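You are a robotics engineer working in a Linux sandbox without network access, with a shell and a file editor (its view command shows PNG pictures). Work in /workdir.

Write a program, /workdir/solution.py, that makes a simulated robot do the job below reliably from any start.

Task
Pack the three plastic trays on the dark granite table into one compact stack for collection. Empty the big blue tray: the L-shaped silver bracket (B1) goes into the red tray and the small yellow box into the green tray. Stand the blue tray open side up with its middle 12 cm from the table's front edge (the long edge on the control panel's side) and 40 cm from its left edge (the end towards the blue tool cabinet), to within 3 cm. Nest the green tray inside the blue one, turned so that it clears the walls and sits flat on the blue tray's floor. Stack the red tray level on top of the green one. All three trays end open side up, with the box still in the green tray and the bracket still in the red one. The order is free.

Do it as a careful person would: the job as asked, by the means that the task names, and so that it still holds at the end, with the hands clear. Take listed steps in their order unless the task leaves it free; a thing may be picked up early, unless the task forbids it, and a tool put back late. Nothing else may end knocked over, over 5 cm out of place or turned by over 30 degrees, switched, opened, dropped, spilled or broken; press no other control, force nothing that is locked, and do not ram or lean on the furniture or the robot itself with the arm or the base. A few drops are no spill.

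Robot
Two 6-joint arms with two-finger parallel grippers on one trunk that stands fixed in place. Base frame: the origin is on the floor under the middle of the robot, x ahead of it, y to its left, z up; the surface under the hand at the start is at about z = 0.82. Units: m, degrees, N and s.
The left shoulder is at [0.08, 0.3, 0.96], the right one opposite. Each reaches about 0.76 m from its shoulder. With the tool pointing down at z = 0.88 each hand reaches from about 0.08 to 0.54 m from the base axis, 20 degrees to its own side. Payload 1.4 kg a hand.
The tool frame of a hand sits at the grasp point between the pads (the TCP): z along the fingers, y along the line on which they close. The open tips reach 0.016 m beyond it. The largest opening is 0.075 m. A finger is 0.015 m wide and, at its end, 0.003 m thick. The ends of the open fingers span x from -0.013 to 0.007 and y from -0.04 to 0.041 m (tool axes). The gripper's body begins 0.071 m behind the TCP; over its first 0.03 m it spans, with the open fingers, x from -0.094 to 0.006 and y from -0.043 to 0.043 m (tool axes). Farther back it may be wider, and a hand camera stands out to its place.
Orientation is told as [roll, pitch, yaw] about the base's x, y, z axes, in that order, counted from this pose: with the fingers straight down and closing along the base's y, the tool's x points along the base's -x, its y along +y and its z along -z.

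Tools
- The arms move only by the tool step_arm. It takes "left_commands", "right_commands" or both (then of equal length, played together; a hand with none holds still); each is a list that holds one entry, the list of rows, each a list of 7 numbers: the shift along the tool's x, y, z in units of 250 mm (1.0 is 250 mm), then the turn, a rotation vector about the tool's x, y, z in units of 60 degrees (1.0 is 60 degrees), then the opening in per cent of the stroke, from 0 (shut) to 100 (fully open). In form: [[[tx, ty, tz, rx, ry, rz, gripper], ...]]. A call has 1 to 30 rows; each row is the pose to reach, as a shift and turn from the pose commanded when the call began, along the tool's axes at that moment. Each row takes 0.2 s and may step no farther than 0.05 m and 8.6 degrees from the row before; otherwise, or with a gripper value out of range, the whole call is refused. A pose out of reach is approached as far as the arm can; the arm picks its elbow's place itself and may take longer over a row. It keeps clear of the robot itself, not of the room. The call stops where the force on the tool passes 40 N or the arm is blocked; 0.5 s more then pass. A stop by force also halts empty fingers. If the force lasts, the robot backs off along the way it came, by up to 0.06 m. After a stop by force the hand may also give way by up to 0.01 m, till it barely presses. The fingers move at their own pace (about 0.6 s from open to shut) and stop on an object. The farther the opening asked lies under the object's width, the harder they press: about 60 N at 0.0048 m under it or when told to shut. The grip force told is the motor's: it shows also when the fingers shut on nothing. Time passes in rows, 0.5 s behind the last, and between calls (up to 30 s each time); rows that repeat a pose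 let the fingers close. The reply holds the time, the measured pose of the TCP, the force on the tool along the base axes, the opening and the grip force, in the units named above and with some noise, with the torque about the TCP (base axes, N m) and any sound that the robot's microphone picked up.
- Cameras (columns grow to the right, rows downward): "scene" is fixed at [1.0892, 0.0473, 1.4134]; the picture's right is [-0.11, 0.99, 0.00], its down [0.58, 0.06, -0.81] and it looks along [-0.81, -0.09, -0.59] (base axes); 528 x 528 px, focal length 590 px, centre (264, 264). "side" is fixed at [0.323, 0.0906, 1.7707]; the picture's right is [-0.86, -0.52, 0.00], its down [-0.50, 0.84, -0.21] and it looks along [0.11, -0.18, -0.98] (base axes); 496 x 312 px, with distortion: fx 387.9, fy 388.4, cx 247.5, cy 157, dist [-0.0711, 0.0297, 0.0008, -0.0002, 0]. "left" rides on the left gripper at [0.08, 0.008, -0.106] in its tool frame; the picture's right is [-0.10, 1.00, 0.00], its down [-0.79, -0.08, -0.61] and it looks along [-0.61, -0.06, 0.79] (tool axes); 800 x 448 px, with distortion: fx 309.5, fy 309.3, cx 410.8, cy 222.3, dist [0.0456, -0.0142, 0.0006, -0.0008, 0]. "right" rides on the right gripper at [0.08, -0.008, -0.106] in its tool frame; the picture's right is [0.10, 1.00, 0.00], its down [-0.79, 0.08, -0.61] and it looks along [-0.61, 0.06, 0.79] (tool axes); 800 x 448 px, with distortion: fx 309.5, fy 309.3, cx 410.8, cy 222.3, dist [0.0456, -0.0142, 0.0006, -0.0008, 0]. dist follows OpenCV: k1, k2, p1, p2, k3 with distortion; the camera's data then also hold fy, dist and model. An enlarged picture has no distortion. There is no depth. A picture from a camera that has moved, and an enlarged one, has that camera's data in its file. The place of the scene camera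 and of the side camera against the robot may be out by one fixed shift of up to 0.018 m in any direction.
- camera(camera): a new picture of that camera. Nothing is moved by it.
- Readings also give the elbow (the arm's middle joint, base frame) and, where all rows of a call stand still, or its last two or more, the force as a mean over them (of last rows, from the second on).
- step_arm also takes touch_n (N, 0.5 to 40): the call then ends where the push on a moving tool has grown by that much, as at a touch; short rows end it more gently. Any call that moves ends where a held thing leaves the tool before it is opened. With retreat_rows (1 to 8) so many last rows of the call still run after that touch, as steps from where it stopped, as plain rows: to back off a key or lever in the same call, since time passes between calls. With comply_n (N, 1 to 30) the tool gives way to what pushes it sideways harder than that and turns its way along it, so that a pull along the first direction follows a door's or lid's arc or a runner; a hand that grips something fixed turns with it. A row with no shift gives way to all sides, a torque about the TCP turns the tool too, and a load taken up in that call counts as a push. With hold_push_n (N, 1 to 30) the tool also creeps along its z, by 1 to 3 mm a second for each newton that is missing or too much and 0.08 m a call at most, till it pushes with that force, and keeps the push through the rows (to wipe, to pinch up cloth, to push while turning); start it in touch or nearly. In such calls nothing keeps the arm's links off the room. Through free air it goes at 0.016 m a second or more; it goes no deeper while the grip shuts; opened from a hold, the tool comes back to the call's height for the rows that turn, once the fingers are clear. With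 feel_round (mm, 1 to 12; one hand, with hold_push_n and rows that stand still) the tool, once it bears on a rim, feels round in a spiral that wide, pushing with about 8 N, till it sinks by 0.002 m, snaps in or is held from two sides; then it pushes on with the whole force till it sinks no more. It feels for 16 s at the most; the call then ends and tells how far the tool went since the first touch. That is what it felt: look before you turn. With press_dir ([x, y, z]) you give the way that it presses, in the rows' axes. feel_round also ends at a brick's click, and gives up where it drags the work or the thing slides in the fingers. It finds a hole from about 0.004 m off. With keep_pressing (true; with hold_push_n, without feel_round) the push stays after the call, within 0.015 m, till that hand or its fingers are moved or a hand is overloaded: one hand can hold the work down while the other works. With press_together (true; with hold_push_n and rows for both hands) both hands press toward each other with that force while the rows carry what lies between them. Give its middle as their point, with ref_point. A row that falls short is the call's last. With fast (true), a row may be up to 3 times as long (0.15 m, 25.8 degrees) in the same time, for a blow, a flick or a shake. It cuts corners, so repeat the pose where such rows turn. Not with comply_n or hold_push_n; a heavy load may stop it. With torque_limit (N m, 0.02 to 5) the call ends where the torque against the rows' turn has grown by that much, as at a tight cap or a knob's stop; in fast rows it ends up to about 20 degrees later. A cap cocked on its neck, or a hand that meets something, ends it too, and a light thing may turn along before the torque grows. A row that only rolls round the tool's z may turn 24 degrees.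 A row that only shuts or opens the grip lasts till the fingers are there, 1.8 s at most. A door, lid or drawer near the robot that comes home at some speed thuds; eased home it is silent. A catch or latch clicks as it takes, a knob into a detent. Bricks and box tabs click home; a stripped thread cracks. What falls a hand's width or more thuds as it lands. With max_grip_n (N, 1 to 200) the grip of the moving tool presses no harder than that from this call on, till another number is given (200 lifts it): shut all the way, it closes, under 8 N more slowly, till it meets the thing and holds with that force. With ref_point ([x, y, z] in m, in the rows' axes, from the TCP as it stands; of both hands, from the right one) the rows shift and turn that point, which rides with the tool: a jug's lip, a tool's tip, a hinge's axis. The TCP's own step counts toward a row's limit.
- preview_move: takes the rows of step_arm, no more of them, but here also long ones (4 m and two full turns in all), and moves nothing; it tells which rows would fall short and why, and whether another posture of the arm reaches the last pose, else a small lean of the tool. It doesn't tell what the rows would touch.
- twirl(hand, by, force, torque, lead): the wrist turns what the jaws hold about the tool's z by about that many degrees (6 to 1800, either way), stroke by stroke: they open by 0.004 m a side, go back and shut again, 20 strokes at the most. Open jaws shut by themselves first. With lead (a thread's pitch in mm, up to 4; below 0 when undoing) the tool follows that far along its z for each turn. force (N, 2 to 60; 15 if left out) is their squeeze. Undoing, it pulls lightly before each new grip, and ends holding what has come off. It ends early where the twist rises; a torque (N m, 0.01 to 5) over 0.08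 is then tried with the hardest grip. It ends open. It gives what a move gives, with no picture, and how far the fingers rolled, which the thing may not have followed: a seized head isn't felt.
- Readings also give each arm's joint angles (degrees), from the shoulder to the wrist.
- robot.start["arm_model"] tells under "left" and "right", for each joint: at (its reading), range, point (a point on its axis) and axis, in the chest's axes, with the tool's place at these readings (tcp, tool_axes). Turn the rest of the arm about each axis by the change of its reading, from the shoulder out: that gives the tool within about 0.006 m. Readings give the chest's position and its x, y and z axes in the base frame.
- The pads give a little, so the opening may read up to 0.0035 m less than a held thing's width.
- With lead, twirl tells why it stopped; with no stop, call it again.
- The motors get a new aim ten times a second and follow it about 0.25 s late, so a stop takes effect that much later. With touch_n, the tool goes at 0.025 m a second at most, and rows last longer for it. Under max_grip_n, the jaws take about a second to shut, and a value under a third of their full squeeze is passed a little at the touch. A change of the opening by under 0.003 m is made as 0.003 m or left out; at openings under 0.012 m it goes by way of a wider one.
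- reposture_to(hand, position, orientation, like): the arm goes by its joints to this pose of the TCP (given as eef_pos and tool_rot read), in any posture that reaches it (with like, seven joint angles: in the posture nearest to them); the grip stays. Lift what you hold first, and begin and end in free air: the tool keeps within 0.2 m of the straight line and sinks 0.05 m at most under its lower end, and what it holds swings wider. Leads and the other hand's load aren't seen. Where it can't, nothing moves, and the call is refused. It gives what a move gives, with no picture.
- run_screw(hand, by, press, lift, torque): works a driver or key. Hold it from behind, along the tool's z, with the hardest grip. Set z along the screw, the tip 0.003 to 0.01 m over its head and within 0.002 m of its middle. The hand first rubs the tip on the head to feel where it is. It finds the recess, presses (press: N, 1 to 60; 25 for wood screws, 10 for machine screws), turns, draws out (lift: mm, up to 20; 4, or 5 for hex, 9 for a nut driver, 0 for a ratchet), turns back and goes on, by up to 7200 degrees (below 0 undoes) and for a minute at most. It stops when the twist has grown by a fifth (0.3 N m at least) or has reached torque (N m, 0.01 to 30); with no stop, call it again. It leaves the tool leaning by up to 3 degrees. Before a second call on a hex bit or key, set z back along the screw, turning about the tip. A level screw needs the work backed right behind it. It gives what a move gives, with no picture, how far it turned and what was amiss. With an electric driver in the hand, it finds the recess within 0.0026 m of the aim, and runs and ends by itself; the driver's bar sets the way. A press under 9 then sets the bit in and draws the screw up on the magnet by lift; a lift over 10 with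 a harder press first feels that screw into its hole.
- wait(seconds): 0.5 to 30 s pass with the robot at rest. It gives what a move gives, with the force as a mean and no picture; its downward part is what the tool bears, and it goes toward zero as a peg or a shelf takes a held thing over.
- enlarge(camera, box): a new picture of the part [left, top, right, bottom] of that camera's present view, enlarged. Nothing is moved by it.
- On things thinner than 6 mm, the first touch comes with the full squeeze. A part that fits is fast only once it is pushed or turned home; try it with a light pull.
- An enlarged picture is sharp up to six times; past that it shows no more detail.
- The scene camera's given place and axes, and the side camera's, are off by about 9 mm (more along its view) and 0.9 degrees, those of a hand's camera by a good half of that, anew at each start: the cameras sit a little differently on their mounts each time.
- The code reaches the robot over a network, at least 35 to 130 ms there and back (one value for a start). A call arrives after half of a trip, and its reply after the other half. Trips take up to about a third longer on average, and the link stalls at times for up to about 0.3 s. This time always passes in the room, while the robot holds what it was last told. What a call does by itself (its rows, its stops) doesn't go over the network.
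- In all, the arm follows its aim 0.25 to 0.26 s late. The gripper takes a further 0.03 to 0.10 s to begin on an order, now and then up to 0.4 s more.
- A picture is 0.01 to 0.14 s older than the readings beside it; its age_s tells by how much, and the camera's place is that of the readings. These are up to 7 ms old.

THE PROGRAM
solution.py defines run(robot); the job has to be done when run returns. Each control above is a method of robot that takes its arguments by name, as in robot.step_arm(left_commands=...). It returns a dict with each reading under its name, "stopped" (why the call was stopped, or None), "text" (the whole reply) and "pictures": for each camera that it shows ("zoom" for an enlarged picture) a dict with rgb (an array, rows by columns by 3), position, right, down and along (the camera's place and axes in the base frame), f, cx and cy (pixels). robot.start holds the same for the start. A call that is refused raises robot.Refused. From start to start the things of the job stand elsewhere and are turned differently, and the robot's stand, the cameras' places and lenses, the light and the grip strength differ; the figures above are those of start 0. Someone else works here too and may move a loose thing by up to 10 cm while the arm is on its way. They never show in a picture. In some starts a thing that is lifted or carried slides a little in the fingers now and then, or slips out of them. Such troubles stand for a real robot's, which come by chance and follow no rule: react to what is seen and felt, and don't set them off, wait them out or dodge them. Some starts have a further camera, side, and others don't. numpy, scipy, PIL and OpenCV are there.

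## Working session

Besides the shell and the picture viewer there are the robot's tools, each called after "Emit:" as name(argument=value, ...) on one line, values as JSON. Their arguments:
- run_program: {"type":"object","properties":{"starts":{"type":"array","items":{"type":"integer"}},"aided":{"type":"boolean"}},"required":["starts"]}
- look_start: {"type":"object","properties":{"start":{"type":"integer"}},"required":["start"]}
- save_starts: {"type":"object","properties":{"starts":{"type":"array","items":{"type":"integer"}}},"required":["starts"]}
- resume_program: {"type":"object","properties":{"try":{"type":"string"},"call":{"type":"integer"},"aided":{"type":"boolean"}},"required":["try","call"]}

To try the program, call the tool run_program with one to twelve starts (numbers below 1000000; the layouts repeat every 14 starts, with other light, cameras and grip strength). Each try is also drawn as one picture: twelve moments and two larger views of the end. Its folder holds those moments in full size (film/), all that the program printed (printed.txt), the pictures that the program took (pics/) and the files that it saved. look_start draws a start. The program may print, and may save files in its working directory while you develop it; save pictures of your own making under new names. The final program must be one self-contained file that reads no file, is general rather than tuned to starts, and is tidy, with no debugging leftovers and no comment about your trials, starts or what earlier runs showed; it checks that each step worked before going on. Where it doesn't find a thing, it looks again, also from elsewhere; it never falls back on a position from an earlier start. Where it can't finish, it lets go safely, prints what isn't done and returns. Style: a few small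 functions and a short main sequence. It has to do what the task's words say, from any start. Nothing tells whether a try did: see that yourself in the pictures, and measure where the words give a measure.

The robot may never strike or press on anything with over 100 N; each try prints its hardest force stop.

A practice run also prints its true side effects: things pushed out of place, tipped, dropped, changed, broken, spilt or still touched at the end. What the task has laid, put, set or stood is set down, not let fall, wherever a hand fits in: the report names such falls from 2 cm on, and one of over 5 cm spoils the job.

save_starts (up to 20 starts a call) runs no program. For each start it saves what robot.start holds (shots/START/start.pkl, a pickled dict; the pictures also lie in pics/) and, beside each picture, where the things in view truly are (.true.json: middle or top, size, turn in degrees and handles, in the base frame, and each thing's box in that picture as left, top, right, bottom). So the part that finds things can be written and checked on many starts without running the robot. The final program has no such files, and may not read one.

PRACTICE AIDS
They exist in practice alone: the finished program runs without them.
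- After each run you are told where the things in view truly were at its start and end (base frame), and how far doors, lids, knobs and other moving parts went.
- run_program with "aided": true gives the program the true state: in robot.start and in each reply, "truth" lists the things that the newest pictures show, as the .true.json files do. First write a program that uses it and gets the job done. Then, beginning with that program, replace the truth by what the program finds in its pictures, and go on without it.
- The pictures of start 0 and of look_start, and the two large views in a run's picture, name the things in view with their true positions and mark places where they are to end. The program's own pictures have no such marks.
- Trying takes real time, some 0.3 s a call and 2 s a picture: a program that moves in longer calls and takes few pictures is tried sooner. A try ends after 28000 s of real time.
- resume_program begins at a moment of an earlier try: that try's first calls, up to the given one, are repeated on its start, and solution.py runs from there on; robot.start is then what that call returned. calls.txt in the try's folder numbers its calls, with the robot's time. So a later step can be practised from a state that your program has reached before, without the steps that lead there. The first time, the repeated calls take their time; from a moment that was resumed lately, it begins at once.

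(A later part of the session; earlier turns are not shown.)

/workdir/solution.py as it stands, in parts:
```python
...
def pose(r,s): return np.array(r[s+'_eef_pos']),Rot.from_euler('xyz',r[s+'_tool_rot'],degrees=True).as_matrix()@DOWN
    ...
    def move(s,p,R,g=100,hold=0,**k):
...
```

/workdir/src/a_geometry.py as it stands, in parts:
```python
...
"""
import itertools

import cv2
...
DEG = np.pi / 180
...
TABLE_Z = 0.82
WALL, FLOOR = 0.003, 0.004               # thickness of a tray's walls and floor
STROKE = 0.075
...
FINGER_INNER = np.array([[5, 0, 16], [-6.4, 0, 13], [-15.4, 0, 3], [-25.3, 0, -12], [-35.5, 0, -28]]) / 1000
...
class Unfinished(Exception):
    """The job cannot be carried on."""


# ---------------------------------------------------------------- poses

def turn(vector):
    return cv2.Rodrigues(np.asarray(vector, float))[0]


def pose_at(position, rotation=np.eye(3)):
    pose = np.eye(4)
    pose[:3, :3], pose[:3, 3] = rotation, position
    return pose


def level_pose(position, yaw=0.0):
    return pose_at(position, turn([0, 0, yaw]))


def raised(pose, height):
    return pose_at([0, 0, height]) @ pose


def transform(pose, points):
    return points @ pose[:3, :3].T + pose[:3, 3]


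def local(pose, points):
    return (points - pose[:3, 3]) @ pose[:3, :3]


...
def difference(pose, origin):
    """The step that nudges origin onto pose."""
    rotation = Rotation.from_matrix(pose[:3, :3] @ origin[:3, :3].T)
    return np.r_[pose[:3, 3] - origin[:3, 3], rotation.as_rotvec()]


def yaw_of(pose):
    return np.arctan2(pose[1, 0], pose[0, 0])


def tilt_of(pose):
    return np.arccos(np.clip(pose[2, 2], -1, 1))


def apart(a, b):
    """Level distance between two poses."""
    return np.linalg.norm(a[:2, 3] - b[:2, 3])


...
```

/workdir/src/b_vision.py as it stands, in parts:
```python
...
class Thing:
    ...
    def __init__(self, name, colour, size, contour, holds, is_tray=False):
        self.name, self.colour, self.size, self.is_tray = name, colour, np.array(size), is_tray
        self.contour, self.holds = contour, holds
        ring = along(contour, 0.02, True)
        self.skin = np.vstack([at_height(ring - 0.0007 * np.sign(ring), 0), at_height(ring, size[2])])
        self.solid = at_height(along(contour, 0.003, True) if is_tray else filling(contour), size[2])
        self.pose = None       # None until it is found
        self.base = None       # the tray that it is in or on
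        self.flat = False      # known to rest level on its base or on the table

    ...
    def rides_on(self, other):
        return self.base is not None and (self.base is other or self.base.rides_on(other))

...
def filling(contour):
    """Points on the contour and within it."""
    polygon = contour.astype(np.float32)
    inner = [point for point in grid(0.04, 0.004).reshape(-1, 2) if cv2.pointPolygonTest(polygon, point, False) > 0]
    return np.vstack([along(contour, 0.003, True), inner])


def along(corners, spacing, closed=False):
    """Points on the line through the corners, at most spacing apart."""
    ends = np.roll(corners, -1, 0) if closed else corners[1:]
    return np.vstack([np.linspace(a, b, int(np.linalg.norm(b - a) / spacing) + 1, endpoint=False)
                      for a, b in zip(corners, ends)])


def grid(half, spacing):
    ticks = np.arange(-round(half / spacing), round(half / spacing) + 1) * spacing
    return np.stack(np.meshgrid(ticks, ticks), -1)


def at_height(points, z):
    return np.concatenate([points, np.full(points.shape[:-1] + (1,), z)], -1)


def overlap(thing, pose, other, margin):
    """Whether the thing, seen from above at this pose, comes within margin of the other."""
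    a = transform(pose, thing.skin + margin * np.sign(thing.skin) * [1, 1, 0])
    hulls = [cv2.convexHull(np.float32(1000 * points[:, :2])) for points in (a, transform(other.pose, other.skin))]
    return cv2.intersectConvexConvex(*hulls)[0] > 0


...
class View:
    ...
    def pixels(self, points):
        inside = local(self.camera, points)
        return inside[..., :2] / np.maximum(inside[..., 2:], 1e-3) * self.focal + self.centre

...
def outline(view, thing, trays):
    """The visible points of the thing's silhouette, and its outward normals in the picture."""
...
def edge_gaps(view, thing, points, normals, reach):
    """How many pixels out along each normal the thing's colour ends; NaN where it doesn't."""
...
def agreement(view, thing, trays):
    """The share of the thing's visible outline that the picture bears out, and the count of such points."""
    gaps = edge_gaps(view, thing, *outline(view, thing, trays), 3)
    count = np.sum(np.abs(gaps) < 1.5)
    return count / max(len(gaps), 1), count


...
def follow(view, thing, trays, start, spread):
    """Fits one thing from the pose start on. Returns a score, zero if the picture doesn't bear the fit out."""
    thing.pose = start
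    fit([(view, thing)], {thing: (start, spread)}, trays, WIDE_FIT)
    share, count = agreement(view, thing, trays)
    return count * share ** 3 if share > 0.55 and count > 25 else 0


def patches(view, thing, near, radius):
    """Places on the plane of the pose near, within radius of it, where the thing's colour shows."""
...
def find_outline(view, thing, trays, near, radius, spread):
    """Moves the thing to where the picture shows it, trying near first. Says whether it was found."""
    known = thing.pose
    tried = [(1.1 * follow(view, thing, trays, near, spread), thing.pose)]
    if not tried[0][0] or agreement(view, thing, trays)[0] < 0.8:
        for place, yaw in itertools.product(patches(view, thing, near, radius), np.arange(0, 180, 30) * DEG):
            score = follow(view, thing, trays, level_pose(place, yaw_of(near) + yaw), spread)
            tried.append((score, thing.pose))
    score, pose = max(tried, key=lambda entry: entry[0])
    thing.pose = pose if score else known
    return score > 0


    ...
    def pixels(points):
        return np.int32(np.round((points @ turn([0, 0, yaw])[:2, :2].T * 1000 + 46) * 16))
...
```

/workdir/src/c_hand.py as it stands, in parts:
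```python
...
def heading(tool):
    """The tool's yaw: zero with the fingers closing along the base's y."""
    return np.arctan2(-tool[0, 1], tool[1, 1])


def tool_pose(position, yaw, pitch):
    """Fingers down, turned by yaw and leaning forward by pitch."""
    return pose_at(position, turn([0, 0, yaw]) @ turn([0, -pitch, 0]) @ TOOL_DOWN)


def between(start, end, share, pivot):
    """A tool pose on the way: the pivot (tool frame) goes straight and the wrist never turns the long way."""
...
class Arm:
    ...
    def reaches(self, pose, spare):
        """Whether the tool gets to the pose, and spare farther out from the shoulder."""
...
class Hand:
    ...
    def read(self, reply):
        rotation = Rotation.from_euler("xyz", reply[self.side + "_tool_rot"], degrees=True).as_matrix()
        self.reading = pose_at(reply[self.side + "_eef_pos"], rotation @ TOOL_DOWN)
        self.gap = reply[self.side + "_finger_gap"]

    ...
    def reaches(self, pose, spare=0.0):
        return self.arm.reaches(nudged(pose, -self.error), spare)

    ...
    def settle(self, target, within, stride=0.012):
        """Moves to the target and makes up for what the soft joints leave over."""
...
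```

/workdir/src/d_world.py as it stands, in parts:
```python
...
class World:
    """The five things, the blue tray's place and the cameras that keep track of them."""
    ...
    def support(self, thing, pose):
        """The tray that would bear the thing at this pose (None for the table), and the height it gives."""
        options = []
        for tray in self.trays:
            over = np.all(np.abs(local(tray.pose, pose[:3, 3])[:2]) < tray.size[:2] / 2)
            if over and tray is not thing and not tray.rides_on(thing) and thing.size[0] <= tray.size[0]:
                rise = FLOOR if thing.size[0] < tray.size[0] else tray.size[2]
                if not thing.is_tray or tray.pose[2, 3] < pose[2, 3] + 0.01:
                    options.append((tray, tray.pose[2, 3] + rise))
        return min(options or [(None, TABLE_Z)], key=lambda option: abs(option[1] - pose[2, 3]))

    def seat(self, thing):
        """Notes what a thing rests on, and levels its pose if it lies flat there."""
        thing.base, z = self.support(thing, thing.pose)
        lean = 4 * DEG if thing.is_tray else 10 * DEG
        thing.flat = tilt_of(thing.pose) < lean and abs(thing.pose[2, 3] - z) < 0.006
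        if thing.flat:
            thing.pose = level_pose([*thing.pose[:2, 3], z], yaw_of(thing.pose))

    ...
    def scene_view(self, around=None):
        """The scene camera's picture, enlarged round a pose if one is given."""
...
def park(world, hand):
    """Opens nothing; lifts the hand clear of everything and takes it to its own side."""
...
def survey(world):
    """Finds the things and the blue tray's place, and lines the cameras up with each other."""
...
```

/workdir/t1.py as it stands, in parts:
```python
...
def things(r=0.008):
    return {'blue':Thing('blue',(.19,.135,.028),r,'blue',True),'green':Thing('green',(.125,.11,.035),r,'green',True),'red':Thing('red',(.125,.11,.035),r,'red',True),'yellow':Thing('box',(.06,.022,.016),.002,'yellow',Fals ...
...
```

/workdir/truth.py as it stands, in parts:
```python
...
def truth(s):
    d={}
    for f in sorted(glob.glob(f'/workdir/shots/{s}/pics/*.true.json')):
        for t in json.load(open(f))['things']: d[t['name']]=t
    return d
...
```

```bash
cd /workdir; cat t3.py; cat truth.py; cat solution.py; sed -n 1,200p t1.py
```

```text
exec(''.join(open('src/'+f).read() for f in ('a_geometry.py','b_vision.py','c_hand.py','d_world.py')))
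import pickle,time
from truth import *
m,ds,cams=pickle.load(open('fing.pkl','rb'))
class R: pass
for s in range(20):
    r=R(); r.start=start(s); w=World(r); out=[]
    for h in w.hands:
        t=time.time(); M=true_mount([h.view(r.start['pictures'][h.side])],h.gap); t=time.time()-t
        tip=np.array([0,0,.016]); ref=nudged(h.mount,ds[cams.index((s,h.side))])
        out.append(((local(M,tip)-local(ref,tip))*1000).round(1))
    tr=truth(s); v=View(r.start['pictures']['scene'],w.scene_pose,pose_doubt=w.scene_doubt); t=time.time(); seen=w.see(v); t=time.time()-t
    line=''
    for th,n in zip(w.things,('incoming tray','pass tray','reject tray','stylus box','angle bracket')):
        if th.pose is None: line+=' NONE'; continue
        p=transform(th.pose,np.array([.007,.006,0]) if th is w.bracket else np.zeros(3)); per=360 if th is w.bracket else 180
        line+=' (%d,%d,%d%s)'%(*((p[:2]-tr[n]['centre'][:2])*1000),(yaw_of(th.pose)/DEG-tr[n]['yaw']+per/2)%per-per/2,'' if th.flat else '!')
    middle=level_pose([*w.blue.pose[:2,3],TABLE_Z],np.pi); t2=time.time()
    e=table_edge(v,w.trays,middle,(-.3,.3),np.arange(-8,8.1,.25)*DEG); t2=time.time()-t2
    print(s,*out,line,'edge',None if e is None else round((apart(e,middle)-(tr['incoming tray']['centre'][0]-tr['granite table']['centre'][0]+.61))*1000),'%.1f %.1fs'%(t,t2))
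print([h.reaches(h.home,.01) for h in w.hands],[w.hands[0].reaches(tool_pose([x,y,1.02],yaw*DEG,10*DEG),.01) for x,y,yaw in ((0.40, 0.24, 0), (0.42, 0.20, 15), (0.44, 0.28, -25))])
import json,pickle,glob,numpy as np
def truth(s):
    d={}
    for f in sorted(glob.glob(f'/workdir/shots/{s}/pics/*.true.json')):
        for t in json.load(open(f))['things']: d[t['name']]=t
    return d
def start(s): return pickle.load(open(f'/workdir/shots/{s}/start.pkl','rb'))
import numpy as np, pickle, time
from scipy.spatial.transform import Rotation as Rot
DOWN=np.diag([-1.,1,-1])
def rv(v): return Rot.from_rotvec(v).as_matrix()
def ori(yaw,pitch): return rv([0,0,np.radians(yaw)])@rv([0,-np.radians(pitch),0])@DOWN
LOG=[]
def pose(r,s): return np.array(r[s+'_eef_pos']),Rot.from_euler('xyz',r[s+'_tool_rot'],degrees=True).as_matrix()@DOWN
def run(robot):
    st={'r':robot.start}
    cmd={s:pose(robot.start,s) for s in ('left','right')}
    def move(s,p,R,g=100,hold=0,**k):
        p=np.array(p,float)
        p0,R0=cmd[s]; cmd[s]=(p,R)
        d=R0.T@(p-p0); w=Rot.from_matrix(R0.T@R).as_rotvec()
        n=max(1,int(np.ceil(max(np.linalg.norm(d)/0.025,np.linalg.norm(w)/0.1))))
        rows=[list(d*i/n/0.25)+list(w*i/n/np.radians(60))+[g] for i in range(1,n+1)]
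        rows+=[rows[-1]]*hold
        r=robot.step_arm(**{s+'_commands':[rows]},**k); st['r']=r; LOG.append(('move '+s,dict(r)))
        p1,R1=pose(r,s); print(s,p,'hold',hold,'t',r['time'],r['stopped'],'err mm',((p1-p)*1000).round(1),'deg',np.degrees(Rot.from_matrix(R1@R.T).as_rotvec()).round(1),r[s+'_ft_force'],r[s+'_finger_gap'])
        extra=[l for l in r['text'].split('\n') if not l.startswith(('time','left','right','chest'))]
        if extra: print('    ',extra)
        return r
    def cam(c):
        r=robot.camera(camera=c); LOG.append(('cam '+c,dict(r),dict(st['r'])))
    LOG.append(('start',dict(robot.start)))
    T={t['name']:np.array(t['centre']) for t in robot.start['truth']}
    for s,sg in (('left',1),('right',-1)):
        move(s,[0.36,0.3*sg,0.97],ori(0,0)); cam(s)
        move(s,[0.33,0.3*sg,0.99],ori(-20*sg,-0)); cam(s)
        move(s,[0.36,0.3*sg,0.99],ori(-60*sg,0)); cam(s)
        move(s,[0.36,0.3*sg,0.99],ori(30*sg,0)); cam(s)
        c=T['reject tray' if sg>0 else 'pass tray']
        for yaw in (-80,-30,30,80):
            move(s,[c[0]-0.03,c[1],0.93],ori(yaw,10)); cam(s)
        move(s,[c[0]-0.02,c[1],0.90],ori(0,10)); cam(s)
        for g in (70,40,15,0):
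            move(s,[c[0]-0.02,c[1],0.90],ori(0,10),g); cam(s)
        b=T['incoming tray']
        move(s,[b[0]-0.1,b[1]+0.1*sg,0.96],ori(-20*sg,15),50); cam(s)
        move(s,[b[0]-0.05,b[1]+0.08*sg,0.92],ori(0,25),50); cam(s)
        move(s,[b[0]-0.05,b[1]+0.08*sg,0.89],ori(0,25),50); cam(s)
        if sg>0:
          q=np.array([0.5,0.1,0.92])
          move(s,q,ori(0,20),50)
          move(s,q,ori(0,20),50,3)
          move(s,q,ori(0,20),50,8)
          for d in ([0,0,-.003],[0,0,-.003],[0,0,-.003],[0,0,-.02],[.003,0,0],[.003,0,0],[-.003,0,0],[-.003,0,0],[0,.003,0],[0,.003,0],[0,-.003,0],[0,-.003,0],[0,0,.003],[0,0,.003],[0,0,.02],[0,0,-.02]):
            q=q+d; move(s,q,ori(0,20),50)
          move(s,q,ori(0,20),50,5)
        move(s,[0.38,0.3*sg,0.96],ori(0,0))
    cam('scene')
    pickle.dump(LOG,open('log.pkl','wb'))
import pickle,sys
exec(open('src/a_geometry.py').read()+open('src/b_vision.py').read())
from scipy.spatial.transform import Rotation as Rot
m,ds,cams=pickle.load(open('fing.pkl','rb'))
NAMES={'blue':'incoming tray','green':'pass tray','red':'reject tray','yellow':'stylus box'}
def things(r=0.008):
    return {'blue':Thing('blue',(.19,.135,.028),r,'blue',True),'green':Thing('green',(.125,.11,.035),r,'green',True),'red':Thing('red',(.125,.11,.035),r,'red',True),'yellow':Thing('box',(.06,.022,.016),.002,'yellow',False)}
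def tpose(t): return level_pose([*t['centre'][:2],t['foot_top_z'][0]],t['yaw']*DEG)
def tool(r,s): return pose_at(r[s+'_eef_pos'],Rot.from_euler('xyz',r[s+'_tool_rot'],degrees=True).as_matrix()@TOOL_DOWN)
def handview(e,s,d):
    p=e[1]['pictures'][s]; T=tool(e[2],s); M=np.linalg.inv(T)@camera_pose(p)
    v=View(p,T,nudged(M,d)); gap=e[2][s+'_finger_gap']
    for sg in (1,-1):
        for P in (np.vstack([FINGER_INNER[:4],FINGER_OUTER[:3]]),np.vstack([FINGER_INNER[2:],FINGER_OUTER[2:],FINGER_ROOT])):
            v.cover(transform(T,(P+[0,gap/2,0])*[1,sg,1]))
    v.cover(transform(T,np.array([[.007,-.08,-.057],[.007,.08,-.057],[.007,.08,-.1],[.007,-.08,-.1]])))
    return v
def draw(v,T,trays):
    im=np.clip(v.image*(0.6+0.4*v.open[...,None]),0,255).astype(np.uint8).copy()
    for t in T:
        P,n=outline(v,t,trays); g=edge_gaps(v,t,P,n,3)
        for u,x in zip(v.pixels(P),g): cv2.circle(im,tuple((u*16).round().astype(int)),16,(255,255,0) if abs(x)<1.5 else (255,0,255),-1,cv2.LINE_AA,4)
    return im
if __name__=='__main__':
  ims=[];DATA=[]
  for st in (0,6,10):
    L=pickle.load(open(f'runs/003_start{st}/log.pkl','rb')); T=things(); trays=[T[k] for k in ('blue','green','red')]
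    tr={t['name']:t for t in L[0][1]['truth']}
    for e in L:
        if e[0] not in('cam left','cam right'): continue
        s=e[0][4:]; tr.update({t['name']:t for t in e[1]['truth']})
        for k in T: T[k].pose=tpose(tr[NAMES[k]])
        v=handview(e,s,ds[cams.index((st,s))]); p0=v.pose
        pri={v:(p0,doubt(10,10,4,4))}; pri.update({t:(t.pose,doubt(1,.5,.2,.5)) for t in T.values()})
        fit([(v,t) for t in trays],pri,trays,(40,40,30,20,12,8,5,3,3,3))
        d=difference(v.pose,p0); DATA.append((st,s,e[2][s+'_joint angles'],p0,v.pose))
        if st==int(sys.argv[1]): print(st,s,(d[:3]*1000).round(1),(d[3:]/DEG).round(1),'tool',(p0[:3,:3].T@d[3:]/DEG).round(1),['%.2f/%d'%agreement(v,t,trays) for t in T.values()]); ims.append(draw(v,T.values(),trays))
  pickle.dump(DATA,open('err.pkl','wb'))
  a=[ims[i] for i in (1,7,15,31)]
  cv2.imwrite('m.png',np.vstack([np.hstack(a[:2]),np.hstack(a[2:])])[:,:,::-1])
```

View /workdir/start0/pics/000_scene.png

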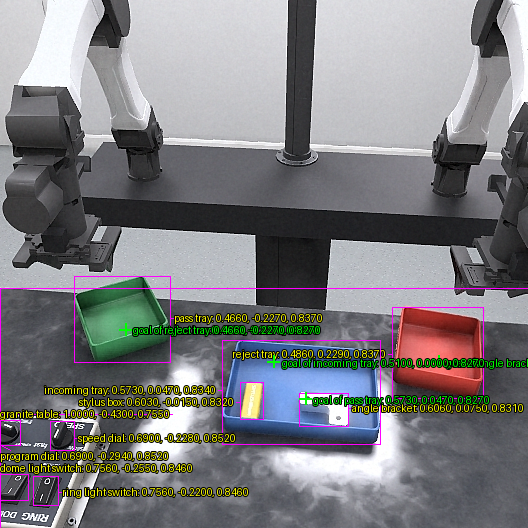

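View /workdir/start0/pics/000_left.png

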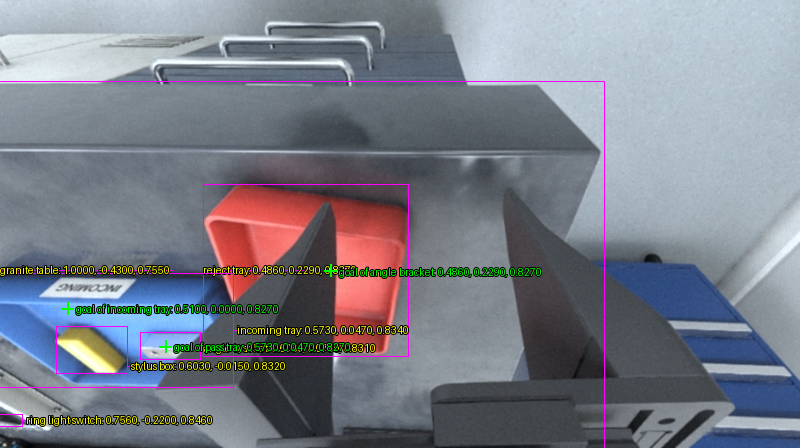

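```bash
cd /workdir; python3 -c "
from truth import *
for s in range(14):
    t=truth(s); c=t['granite table']['centre']
    f=lambda n:'(%.3f,%.3f,%4d)'%(*t[n]['centre'][:2],t[n]['yaw'])
    print(s,'blue',f('incoming tray'),'green',f('pass tray'),'red',f('reject tray'),'goal (%.3f,%.3f)'%(c[0]-.49,c[1]+.43), 'brk',t['angle bracket']['yaw'],'box',t['stylus box']['yaw'])
print([ (k,v['centre'],v['size']) for k,v in truth(0).items()])
"; nproc; free -g
```

```text
0 blue (0.573,0.047, -90) green (0.466,-0.227,-148) red (0.486,0.229,  -9) goal (0.510,0.000) brk -90.0 box 0.0
1 blue (0.546,-0.091, -90) green (0.449,-0.338,  16) red (0.520,0.172,-131) goal (0.460,-0.050) brk -90.0 box 0.0
2 blue (0.589,0.036, -90) green (0.531,-0.204, 117) red (0.524,0.265,-160) goal (0.510,0.000) brk -90.0 box 0.0
3 blue (0.591,-0.017, -90) green (0.487,-0.226, -33) red (0.493,0.280,  39) goal (0.460,0.000) brk -90.0 box 0.0
4 blue (0.597,-0.055, -90) green (0.509,-0.337,  38) red (0.551,0.176,  65) goal (0.510,-0.050) brk -90.0 box 0.0
5 blue (0.545,0.048, -90) green (0.437,-0.248, -44) red (0.463,0.262,-129) goal (0.460,0.050) brk -90.0 box 0.0
6 blue (0.599,-0.053, -90) green (0.518,-0.331,  20) red (0.499,0.166, 124) goal (0.460,-0.050) brk -90.0 box 0.0
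7 blue (0.536,-0.069, -90) green (0.481,-0.322, -11) red (0.470,0.185,   0) goal (0.460,-0.050) brk -90.0 box 0.0
8 blue (0.588,-0.026, -90) green (0.535,-0.336,  13) red (0.474,0.158, -17) goal (0.510,-0.050) brk -90.0 box 0.0
9 blue (0.571,0.055, -90) green (0.460,-0.193,  14) red (0.518,0.272,-157) goal (0.460,0.000) brk -90.0 box 0.0
10 blue (0.556,0.035, -90) green (0.466,-0.184, 128) red (0.510,0.280,  69) goal (0.410,0.050) brk -90.0 box 0.0
11 blue (0.577,-0.032, -90) green (0.478,-0.220,-147) red (0.556,0.221, 133) goal (0.460,0.000) brk -90.0 box 0.0
12 blue (0.568,-0.095, -90) green (0.511,-0.319,   0) red (0.545,0.174, -18) goal (0.510,-0.050) brk -90.0 box 0.0
13 blue (0.586,0.016, -90) green (0.529,-0.184,  87) red (0.528,0.302, -29) goal (0.460,0.000) brk -90.0 box 0.0
2
               total        used        free      shared  buff/cache   available
Mem:               3           0           3           0           0           3
Swap:              0           0           0Traceback (most recent call last):
  File "<string>", line 7, in <module>
    print([ (k,v['centre'],v['size']) for k,v in truth(0).items()])
                           ~^^^^^^^^
KeyError: 'size'
```

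```bash
cd /workdir; python3 - <<'EOF'
import re
def sub(f,a,b):
    s=open(f).read(); assert a in s,(f,a); open(f,'w').write(s.replace(a,b))
sub('src/a_geometry.py','import itertools\n','import collections\nimport itertools\n')
sub('src/a_geometry.py','from scipy.spatial.transform','from scipy.spatial.distance import cdist\nfrom scipy.spatial.transform')
sub('src/a_geometry.py','PALM = ','PAD = np.array([-3, 0, 6]) / 1000\nPALM = ')
sub('src/a_geometry.py','''    """The job cannot be carried on."""
''','''    """The job cannot be carried on."""


class Slipped(Exception):
    """The thing is no longer in the fingers."""
''')
sub('src/b_vision.py','''        self.solid = at_height(along(contour, 0.003, True) if is_tray else filling(contour), size[2])
''','''        ring = along(contour, 0.003, True)
        self.solid = at_height(np.vstack([ring, ring - WALL * np.sign(ring) if is_tray else filling(contour)]), size[2])
''')
sub('src/b_vision.py','''    """Points on the contour and within it."""''','''    """Points within the contour."""''')
sub('src/b_vision.py','''    inner = [point for point in grid(0.04, 0.004).reshape(-1, 2) if cv2.pointPolygonTest(polygon, point, False) > 0]
    return np.vstack([along(contour, 0.003, True), inner])
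''','''    return [point for point in grid(0.04, 0.004).reshape(-1, 2) if cv2.pointPolygonTest(polygon, point, False) > 0]
''')
sub('src/b_vision.py','''    if not tried[0][0] or agreement(view, thing, trays)[0] < 0.8:
        for place, yaw in itertools.product(patches(view, thing, near, radius), np.arange(0, 180, 30) * DEG):
            score = follow(view, thing, trays, level_pose(place, yaw_of(near) + yaw), spread)
            tried.append((score, thing.pose))
''','''    if not tried[0][0] or agreement(view, thing, trays)[0] < 0.8:
        for place, yaw in itertools.product(patches(view, thing, near, radius), np.arange(0, 180, 30) * DEG):
            score = follow(view, thing, trays, level_pose(place, yaw_of(near) + yaw), spread)
            tried.append((score, thing.pose))
    crosswise = max(tried, key=lambda entry: entry[0])[1] @ level_pose([0, 0, 0], 90 * DEG)
    tried.append((follow(view, thing, trays, crosswise, spread), thing.pose))
''')
s=open('src/d_world.py').read()
a=s.index('        options = []\n        for tray in self.trays:'); b=s.index('    def seat(')
s=s[:a]+'''        options = [(None, TABLE_Z)]
        for tray in self.trays:
            over = np.all(np.abs(local(tray.pose, pose[:3, 3])[:2]) < tray.size[:2] / 2)
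            z = tray.pose[2, 3] + (FLOOR if thing.size[0] < tray.size[0] else tray.size[2])
            if over and tray is not thing and not tray.rides_on(thing) and z < pose[2, 3] + 0.015:
                options.append((tray, z))
        return max(options, key=lambda option: option[1])

'''+s[b:]
open('src/d_world.py','w').write(s)
EOF
cat > src/e_job.py <<'EOF'


# ---------------------------------------------------------------- choosing a way to move a thing

# grip is the tool's pose in the thing's frame, and spot the thing's new pose in its base's frame.
Way = collections.namedtuple("Way", "cost hand grip width opening base spot")


def goal_of(way):
    return way.spot if way.base is None else way.base.pose @ way.spot


def grip_on(thing, x, y, yaw, pitch):
    """The tool's pose in the thing's frame, with the pads round (x, y) and the tips clear of the floor."""
    tool = tool_pose([0, 0, 0], yaw, pitch)
    tips = max(thing.size[2] - 0.02, 0.011) if thing.is_tray else 0.003
    tool[:3, 3] = *([x, y] - transform(tool, PAD)[:2]), tips - transform(tool, FINGER_INNER)[:, 2].min()
    return tool


def awkwardness(hand, tool):
    """Grows as the tool turns away from the arm's own direction and as the arm stretches."""
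    outward = (tool[:3, 3] - hand.arm.points[0])[:2]
    turned = 1 - np.cos(heading(tool) - np.arctan2(outward[1], outward[0]))
    return 2 * turned + 10 * np.linalg.norm(outward)


def clearance(points, things):
    """The least distance from the points to the things, each taken as solid from its top down."""
    solid = np.vstack([transform(thing.pose, thing.solid) for thing in things])
    points = points[points[:, 2] < solid[:, 2].max() + 0.01]
    distances = np.hypot(cdist(points[:, :2], solid[:, :2]), np.maximum(points[:, 2:] - solid[:, 2], 0))
    return distances.min(initial=0.01)


def others(world, thing):
    return [other for other in world.known if other is not thing and not other.rides_on(thing)]


def passing_height(world, thing, goal):
    """How high the thing's underside has to be to get from where it is to the goal."""
    poses = [level_pose(place, yaw) for place in np.linspace(thing.pose[:3, 3], goal[:3, 3], 8)
             for yaw in np.arange(0, 180, 30 if not thing is world.blue else 180) * DEG + yaw_of(goal)]
    tops = [other.top for other in others(world, thing) if any(overlap(thing, pose, other, 0.004) for pose in poses)]
    return max(tops + [goal[2, 3]]) + 0.012


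def all_ways(world, thing, base, spots):
    for hand, hold, flip, pitch, spot in itertools.product(
            world.hands, thing.holds, (0, np.pi), np.array([-5, 5, 15, 25, 35, 45]) * DEG, spots):
        x, y, yaw, width, cost = hold
        grip = grip_on(thing, x, y, yaw + flip, pitch)
        way = Way(0, hand, grip, width, min(width + (0.024 if thing.is_tray else 0.013), STROKE), base, spot)
        start, end = thing.pose @ grip, goal_of(way) @ grip
        beyond = max(start[0, 3] - thing.pose[0, 3] - 0.02, 0)
        cost += awkwardness(hand, start) + awkwardness(hand, end) + abs(pitch - 12 * DEG) / (12 * DEG) + 100 * beyond
        yield way._replace(cost=cost)


def best_way(world, thing, base, spots):
    """The easiest way that is in reach and leaves room for the fingers at both ends; None if there is none."""
    best = None
    for way in sorted(all_ways(world, thing, base, spots), key=lambda way: way.cost):
        if best and way.cost >= best.cost:
            break
        start, end = thing.pose @ way.grip, goal_of(way) @ way.grip
        middle = between(start, end, 0.5, np.linalg.inv(way.grip)[:3, 3])
        if all(way.hand.reaches(raised(tool, lift), 0.012) for lift in (0.055, 0) for tool in (start, end, middle)):
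            parts = way.hand.parts(way.opening)
            room = min(clearance(transform(start, parts), world.known),
                       clearance(transform(end, parts), others(world, thing)))
            cost = way.cost + (max(0.008 - room, 0) / 0.0025) ** 2
            if room > 0.001 and not (best and cost >= best.cost):
                best = way._replace(cost=cost)
    return best


# ---------------------------------------------------------------- taking, carrying and letting go

def backed(tool, distance):
    """The tool drawn back on the level, so that its camera sees what is under the fingers."""
    return pose_at(turn([0, 0, heading(tool)]) @ [-distance, 0, 0]) @ tool


def take(world, thing, way):
    """Closes in on the thing, looking at each stage, and pinches it. Says whether it is held."""
    hand, planned = way.hand, thing.pose
    hand.opening = way.opening
    rim = max(other.top for other in world.known if overlap(thing, thing.pose, other, 0.03))
    hover = rim + 0.028 - (thing.pose @ way.grip)[2, 3]
    for back, lift, within in ((0.04, hover + 0.04, 0.02), (0, hover, 0.004), (0, 0, 0.003)):
        for _ in range(3):
            aim = backed(raised(thing.pose @ way.grip, lift), back)
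            if not (hand.move(aim) if back else hand.settle(aim, within * 0.7)):
                return False
            seen = thing in world.look(hand)
            if (not seen and (back or thing.is_tray)) or apart(thing.pose, planned) > 0.02:
                return False
            miss = difference(backed(raised(thing.pose @ way.grip, lift), back), hand.pose)
            if np.linalg.norm(miss[:2]) < within and (lift or abs(miss[2]) < within):
                break
    hand.grip(0, 200 if thing.is_tray else 30)
    if abs(hand.gap - way.width + 0.001) > 0.005:
        return False
    hand.held, hand.in_hand = thing, np.linalg.inv(hand.pose) @ thing.pose
    return True


def check_hold(world, way):
    """Looks at how the thing sits in the fingers now."""
    hand = way.hand
    thing = hand.held
    seen = thing in world.look(hand)
    pad = local(thing.pose, transform(hand.pose, PAD))
    in_pads = pad[2] < thing.size[2] + 0.008 and cdist([pad[:2]], thing.solid[:, :2]).min() < 0.008
    if not (seen and in_pads if thing.is_tray else hand.gap > 0.008):
        raise Slipped


def off_by(pose, goal):
    """The level miss in metres, with a turn counted by what it does to a tray's corner."""
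    step = difference(pose, goal)
    return max(np.linalg.norm(step[:2]), 0.06 * np.linalg.norm(step[3:]))


def with_height(pose, z):
    return raised(pose, z - pose[2, 3])


def lower(hand, goal):
    """Lets the held thing down onto the goal till it is there or gets no lower."""
    tool = raised(goal, -0.003) @ np.linalg.inv(hand.in_hand)
    for attempt in range(4):
        before = hand.pose[2, 3]
        if not hand.move(tool, 0.007) or hand.pose[2, 3] < tool[2, 3] + 0.0015:
            break
        if attempt and hand.pose[2, 3] > before - 0.001:
            break


def carry(world, way):
    """Lifts the held thing just clear, brings it over its goal and sets it down. Says whether it is there."""
    hand, thing = way.hand, way.hand.held
    within = 0.003 if thing.is_tray and way.base else 0.006
    for _ in range(10):
        height = passing_height(world, thing, goal_of(way))
        if thing.pose[2, 3] < height - 0.006:
            hand.settle(raised(hand.pose, height - thing.pose[2, 3]), 0.004)
        elif off_by(thing.pose, goal_of(way)) > within:
            tool = with_height(goal_of(way), height) @ np.linalg.inv(hand.in_hand)
            if not hand.reaches(tool):
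                return False
            hand.settle(tool, 0.003, 0.015)
        else:
            lower(hand, goal_of(way))
            check_hold(world, way)
            if off_by(thing.pose, goal_of(way)) < within + 0.003 and thing.pose[2, 3] < goal_of(way)[2, 3] + 0.004:
                return True
            continue
        check_hold(world, way)
    return False


def let_go(world, thing, way):
    """Opens the fingers, rises clear and looks at how the thing lies."""
    hand = way.hand
    if hand.held:
        world.seat(thing)
        thing.flat = False
    hand.held = None
    if hand.opening < way.opening:
        hand.grip(way.opening)
    clear = max(other.top for other in world.known) + 0.035
    hand.settle(with_height(hand.pose, max(clear, hand.pose[2, 3])), 0.01)
    hand.move(backed(raised(hand.pose, 0.035), 0.04))
    world.look(hand)
    park(world, hand)


def move_thing(world, thing, base, spots):
    """One attempt to put the thing at one of the spots; it goes back where it was if it can't get there."""
    way = best_way(world, thing, base, spots)
    if way is None:
        raise Unfinished(f"no hand can move the {thing.name} to its place")
    try:
        if take(world, thing, way):
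            origin = thing.pose
            if not carry(world, way) and not carry(world, way._replace(base=None, spot=origin)):
                lower(way.hand, with_height(thing.pose, world.support(thing, thing.pose)[1]))
    except Slipped:
        print(f"The {thing.name} slipped out of the fingers.")
    let_go(world, thing, way)


# ---------------------------------------------------------------- the job

def turns(z, yaws):
    return [level_pose([0, 0, z], yaw * DEG) for yaw in yaws]


def rests(thing, base, spots, within):
    goals = spots if base is None else [base.pose @ spot for spot in spots]
    return thing.base is base and thing.flat and min(off_by(thing.pose, goal) for goal in goals) < within


def steps_left(world):
    """The steps that are not done, as (thing, base, spots). Red lies crosswise, so that it bridges green's rim."""
    blue, green, red = world.things[:3]
    steps = [(blue, None, [world.place @ spot for spot in turns(0, (0, 180))], 0.015),
             (world.bracket, red, turns(FLOOR, (0, 90, 180, 270)), np.inf),
             (world.box, green, turns(FLOOR, (0, 90, 180, 270)), np.inf),
             (green, blue, turns(FLOOR, (0, 180)), 0.02),
             (red, green, turns(green.size[2], (90, 270)), 0.008)]
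    return [step[:3] for step in steps if not rests(*step)]


def overview(world):
    middle = level_pose([*world.blue.pose[:2, 3], TABLE_Z])
    world.see(world.scene_view())
    world.see(world.scene_view(middle))


def run(robot):
    world = World(robot)
    try:
        scene = survey(world)
        world.place = find_place(world, scene)
        park(world, world.hands[0])
        for _ in range(14):
            overview(world)
            steps = steps_left(world)
            if not steps:
                print("The trays are stacked.")
                return
            move_thing(world, *steps[0])
        raise Unfinished("too many attempts")
    except Unfinished as reason:
        print(f"Not finished: {reason}.")
EOF
cat > src/z_dev.py <<'EOF'


# ---- development logging
import pickle, time, traceback
NAMES = ('incoming tray', 'pass tray', 'reject tray', 'stylus box', 'angle bracket')
LOGF, PICS, TRUTH = [None], [], {}
def log(*a): print(*a, file=LOGF[0], flush=True)
def f3(v, k=1000): return '(' + ','.join('%.0f' % (x * k) for x in v) + ')'
def describe(world, seen):
    out = []
    for th, n in zip(world.things, NAMES):
        if th.pose is None: out.append(th.name[:3] + ' NONE'); continue
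        p = transform(th.pose, np.array([.007, .006, 0]) if th is world.bracket else np.zeros(3)); per = 360 if th is world.bracket else 180
        s = '%s%s%s %s %.0f t%.0f' % (th.name[:3], '*' if th in seen else '', '' if th.flat else '!', f3(p - [0, 0, .82]), yaw_of(th.pose) / DEG, tilt_of(th.pose) / DEG)
        if n in TRUTH:
            t = TRUTH[n]; c = p + th.pose[:3, 2] * th.size[2] / 2
            s += ' e%s%.0f T%.0f' % (f3(c - t['centre']), (yaw_of(th.pose) / DEG - t['yaw'] + per / 2) % per - per / 2, t.get('tilt', 0))
        out.append(s)
    return ' | '.join(out)
def overlay(world, v):
    im = np.clip(v.image * (0.6 + 0.4 * v.open[..., None]), 0, 255).astype(np.uint8).copy()
    for t in world.known:
        if t.colour:
            P, n = outline(v, t, world.trays); g = edge_gaps(v, t, P, n, 3)
        else:
            P = transform(t.pose, at_height(along(t.contour, .004, True), .015)); g = np.zeros(len(P))
        for u, x in zip(v.pixels(P), g): cv2.circle(im, tuple(np.clip(u * 16, -1e5, 1e5).round().astype(int)), 16, (255, 255, 0) if abs(x) < 1.5 else (255, 0, 255), -1, cv2.LINE_AA, 4)
    return im[:, :, ::-1]
class Spy:
    def __init__(s, robot): s.r = robot; s.start = robot.start; s.Refused = robot.Refused; s.n = 0
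    def __getattr__(s, name):
        def call(**k):
            s.n += 1
            r = getattr(s.r, name)(**k)
            if 'truth' in r and name != 'step_arm': TRUTH.update({t['name']: t for t in r['truth']})
            if name == 'step_arm':
                side = 'left' if 'left_commands' in k else 'right'; rows = k[side + '_commands'][0]
                extra = [l for l in r['text'].split('\n') if l and not l.startswith(('time', 'left', 'right', 'chest'))]
                log('   #%d %s rows %d len %.0f g%.0f -> %s rot %s F %s gap %.1f t %.0f' % (s.n, side, len(rows), 250 * np.linalg.norm(rows[-1][:3]), rows[-1][6], f3(r[side + '_eef_pos']), f3(r[side + '_tool_rot'], 1), f3(r[side + '_ft_force'], 1), r[side + '_finger_gap'] * 1000, r['time']), r['stopped'] or '', extra or '')
            return r
        return call
_see, _run, _best, _look, _place = World.see, run, best_way, World.look, find_place
def see(self, view, held=None):
    t = time.process_time(); seen = _see(self, view, held); t = time.process_time() - t
    n = self.robot.n; name = 'v%03d_%d.jpg' % (n, len(PICS)); PICS.append(name); cv2.imwrite(name, overlay(self, view))
    log('SEE', name, '%.1fs' % t, describe(self, seen))
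    return seen
def look(self, hand, view=None):
    seen = _look(self, hand, view)
    log('  hand', hand.side, 'err', f3(hand.error[:3]), f3(hand.error[3:], 1 / DEG), ('held seen %s in hand %s' % (hand.held in seen, f3(local(hand.held.pose, transform(hand.pose, PAD))))) if hand.held else '')
    return seen
def best_way(world, thing, base, spots):
    t = time.process_time(); w = _best(world, thing, base, spots); t = time.process_time() - t
    if w: log('PLAN', thing.name, '->', base and base.name, w.hand.side, 'grip', f3(w.grip[:3, 3]), 'pitch %.0f' % (np.arccos(-w.grip[2, 2]) / DEG), 'heading %.0f -> %.0f' % (heading(thing.pose @ w.grip) / DEG, heading(goal_of(w) @ w.grip) / DEG), 'cost %.1f %.1fs' % (w.cost, t))
    else: log('PLAN', thing.name, 'none')
    return w
def find_place(world, scene):
    p = _place(world, scene); t = TRUTH.get('granite table')
    log('PLACE', f3(p[:3, 3]), '%.1f' % (yaw_of(p) / DEG), t and f3(p[:2, 3] - t['centre'][:2] - [-.49, .43]))
    return p
World.see, World.look = see, look
def run(robot):
    LOGF[0] = open('dev.txt', 'w'); PICS.clear(); TRUTH.clear()
    TRUTH.update({t['name']: t for t in robot.start.get('truth', [])})
    try: _run(Spy(robot))
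    except Exception:
        log(traceback.format_exc()); print(traceback.format_exc()[-600:])
EOF
cat > build.sh <<'EOF'
#!/bin/bash
cd /workdir
cat src/[a-e]_*.py > solution.py
[ "$1" = dev ] && cat src/z_dev.py >> solution.py
python3 -c "import ast;ast.parse(open('solution.py').read())" && wc -l solution.py
EOF
chmod +x build.sh; for f in b_vision c_hand d_world; do head -2 src/$f.py | cut -c1-60; done; ./build.sh dev; python3 t3.py 2>&1 | cut -c1-170
```

```text
# ----------------------------------------------------------

# ----------------------------------------------------------

# ----------------------------------------------------------

1112 solution.py
0 [-0.9  0.3  0.2] [-0.6 -0.5  1.1]  (-20,-7,0) (-23,-7,0) (-19,-6,0) (-18,-6,-1) (-17,-7,0) edge -3 0.6 2.1s
1 [-0.8 -0.1  0.4] [-1.   0.   0.2]  (-18,-1,0) (-14,-5,89) (-14,-1,-1) (-17,0,0) (-15,0,0) edge -1 0.6 2.0s
2 [0.2 0.5 0.4] [0.3 1.1 0.5]  (-22,-7,0) (-23,-7,0) (-20,-9,-1) (-21,-8,0) (-20,-9,0) edge -6 0.6 2.0s
3 [ 0.6 -0.4 -0.3] [ 0.6 -0.2 -0.8]  (8,2,0) (5,-4,-1) (13,3,0) (8,0,0) (8,2,0) edge -7 0.7 2.0s
4 [0.2 0.6 0.4] [ 0.1  0.7 -0.1]  (1,4,0) (5,1,0) (0,5,0) (2,1,0) (3,0,0) edge -8 0.6 2.0s
5 [-0.5  0.1 -0.8] [-0.3  0.1 -0.1]  (-8,9,1) (-4,19,-88) (-15,8,1) (-6,10,0) (-8,10,1) edge -3 0.6 2.0s
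6 [ 0.6  0.2 -0.3] [ 0.9 -0.4  0.5]  (-21,-21,0) (-23,-18,0) (-21,-21,0) (-21,-21,0) (-19,-22,0) edge -3 0.6 2.0s
7 [0.1 0.3 4.7] [-0.3  1.2  0.5]  (-22,-7,0) (-26,-8,0) (-19,-6,0) (-22,-7,-1) (-20,-7,0) edge -4 0.6 2.0s
8 [-0.3 -0.8 -0. ] [-0.1 -0.4 -0.3]  (-18,19,0) (-22,19,0) (-16,22,0) (-17,19,-2) (-16,18,0) edge -4 0.6 2.0s
9 [-0.5  0.1  0.2] [-0.9  0.5  0.2]  (-16,-7,0) (-16,-4,0) (-15,-8,0) (-16,-7,0) (-15,-11,0) edge -8 0.6 2.1s
10 [-0.2 -1.  -0.1] [-0.8 -0.7 -0.3]  (-16,15,0) (-15,15,0) (-16,17,0) (-14,15,0) (-14,15,0) edge 0 0.6 2.0s
11 [ 0.4  0.3 -0.4] [0.5 0.5 0.4]  (-13,0,0) (-15,0,0) (-13,0,0) (-12,0,0) (-11,0,0) edge -3 0.6 2.0s
12 [-0.1  0.5  0.3] [0.1 0.8 0.4]  (-42,-26,0) (-43,-23,0) (-41,-29,0) (-40,-25,1) (-40,-27,0) edge -4 0.6 1.9s
13 [ 0.7  1.2 -0.4] [ 0.5  0.6 -0.1]  (-16,-1,0) (-17,-1,0) (-14,-2,0) (-15,-2,0) (-14,-3,0) edge -4 0.6 2.0s
14 [ 0.  -0.1  0. ] [-0.8 -0.   0.4]  (-30,0,0) (-31,0,0) (-30,0,0) (-28,0,0) (-28,-1,0) edge -4 0.6 2.0s
15 [-0.   0.7  0.8] [0.2 1.  0.6]  (-34,-30,0) (-29,-36,-89) (-33,-32,-1) (-33,-30,0) (-32,-31,0) edge 0 0.6 2.0s
16 [ 0.5 -0.4 -0.3] [-0.5 -0.6 -0.4]  (-23,0,0) (-23,0,0) (-22,0,0) (-22,1,0) (-21,0,0) edge -5 0.6 2.1s
17 [ 0.9  0.1 -0.2] [ 1.4  0.6 -0.4]  (-1,-14,0) (-1,-15,0) (-6,-16,0) (1,-13,0) (0,-13,0) edge -1 0.6 2.0s
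18 [ 0.7 -0.1 -0.4] [ 0.4  0.1 -1.4]  (4,-17,0) (8,-18,0) (3,-17,0) (3,-16,1) (6,-15,0) edge -8 0.6 2.1s
19 [ 0.1  0.1 -0.5] [ 0.4 -0.5  0.1]  (-18,10,0) (-19,5,1) (-21,11,0) (-18,7,-2) (-18,9,0) edge -4 0.6 2.0s
[np.True_, np.True_] [np.True_, np.True_, np.True_]
```

Emit:
run_program(starts=[0], aided=true)

```text
start 0: the program ran to its end; ended at 1134 s after 1089 calls; force stops 1, the hardest at 40 N; side effects: none; picture: runs/004_start0/film.png
truly, at the start (base frame, m): angle bracket middle [0.606, 0.075, 0.831], turned -90.0 degrees; reject tray middle [0.486, 0.229, 0.837], turned -9.0 degrees; stylus box middle [0.603, -0.015, 0.832], turned 0.0 degrees; pass tray middle [0.466, -0.227, 0.837], turned -148.0 degrees; incoming tray middle [0.573, 0.047, 0.834], turned -90.0 degrees; granite table middle [1.0, -0.43, 0.755], turned -90.0 degrees; program dial middle [0.69, -0.294, 0.852], turned to 0.0 degrees (shut 0.0, open 150.0); speed dial middle [0.69, -0.228, 0.852], turned to 75.0 degrees (shut 0.0, open 150.0); minus y key middle [0.696, -0.378, 0.847], slid to -0.0 (shut 0.0, open 0.003); minus x key middle [0.726, -0.348, 0.847], slid to -0.0 (shut 0.0, open 0.003); plus x key middle [0.726, -0.408, 0.847], slid to -0.0 (shut 0.0, open 0.003); back light switch middle [0.756, -0.29, 0.846], turned to -11.0 degrees (shut -11.0, open 11.0); dome light switch middle [0.756, -0.255, 0.846], turned to -11.0 degrees (shut -11.0, open 11.0); plus y key middle [0.756, -0.378, 0.847], slid to -0.0 (shut 0.0, open 0.003); ring light switch middle [0.756, -0.22, 0.846], turned to 11.0 degrees (shut -11.0, open 11.0); run key middle [0.704, -0.54, 0.847], slid to -0.0 (shut 0.0, open 0.003)
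truly, at the end (base frame, m): angle bracket middle [0.557, -0.017, 0.831], turned -107.0 degrees; reject tray middle [0.486, 0.229, 0.837], turned -9.0 degrees; stylus box middle [0.532, -0.066, 0.832], turned -8.0 degrees; pass tray middle [0.462, -0.235, 0.837], turned -146.0 degrees; incoming tray middle [0.517, -0.037, 0.834], turned -103.0 degrees; granite table middle [1.0, -0.43, 0.755], turned -90.0 degrees; minus y key middle [0.696, -0.378, 0.847], slid to -0.0 (shut 0.0, open 0.003); program dial middle [0.69, -0.294, 0.852], turned to 0.0 degrees (shut 0.0, open 150.0); down key middle [0.704, -0.454, 0.847], slid to -0.0 (shut 0.0, open 0.003); speed dial middle [0.69, -0.228, 0.852], turned to 75.0 degrees (shut 0.0, open 150.0); minus x key middle [0.726, -0.348, 0.847], slid to -0.0 (shut 0.0, open 0.003); park key middle [0.704, -0.5, 0.847], slid to -0.0 (shut 0.0, open 0.003); plus x key middle [0.726, -0.408, 0.847], slid to -0.0 (shut 0.0, open 0.003); run key middle [0.704, -0.54, 0.847], slid to -0.0 (shut 0.0, open 0.003); plus y key middle [0.756, -0.378, 0.847], slid to -0.0 (shut 0.0, open 0.003); up key middle [0.751, -0.454, 0.847], slid to -0.0 (shut 0.0, open 0.003)
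truly, parts that move: program dial turns from 0 (shut) to 150 (open) degrees: 0 at the start, 0 to 0 on the way, 0 at the end; speed dial turns from 0 (shut) to 150 (open) degrees: 75 at the start, 75 to 75 on the way, 75 at the end; minus y key slides from 0 (shut) to 3 (open) mm: -0 at the start, -0 to -0 on the way, -0 at the end; minus x key slides from 0 (shut) to 3 (open) mm: -0 at the start, -0 to -0 on the way, -0 at the end; plus x key slides from 0 (shut) to 3 (open) mm: -0 at the start, -0 to -0 on the way, -0 at the end; back light switch turns from -11 (shut) to 11 (open) degrees: -11 at the start, -11 to -11 on the way, -11 at the end; dome light switch turns from -11 (shut) to 11 (open) degrees: -11 at the start, -11 to -11 on the way, -11 at the end; plus y key slides from 0 (shut) to 3 (open) mm: -0 at the start, -0 to -0 on the way, -0 at the end
Not finished: too many attempts.
```

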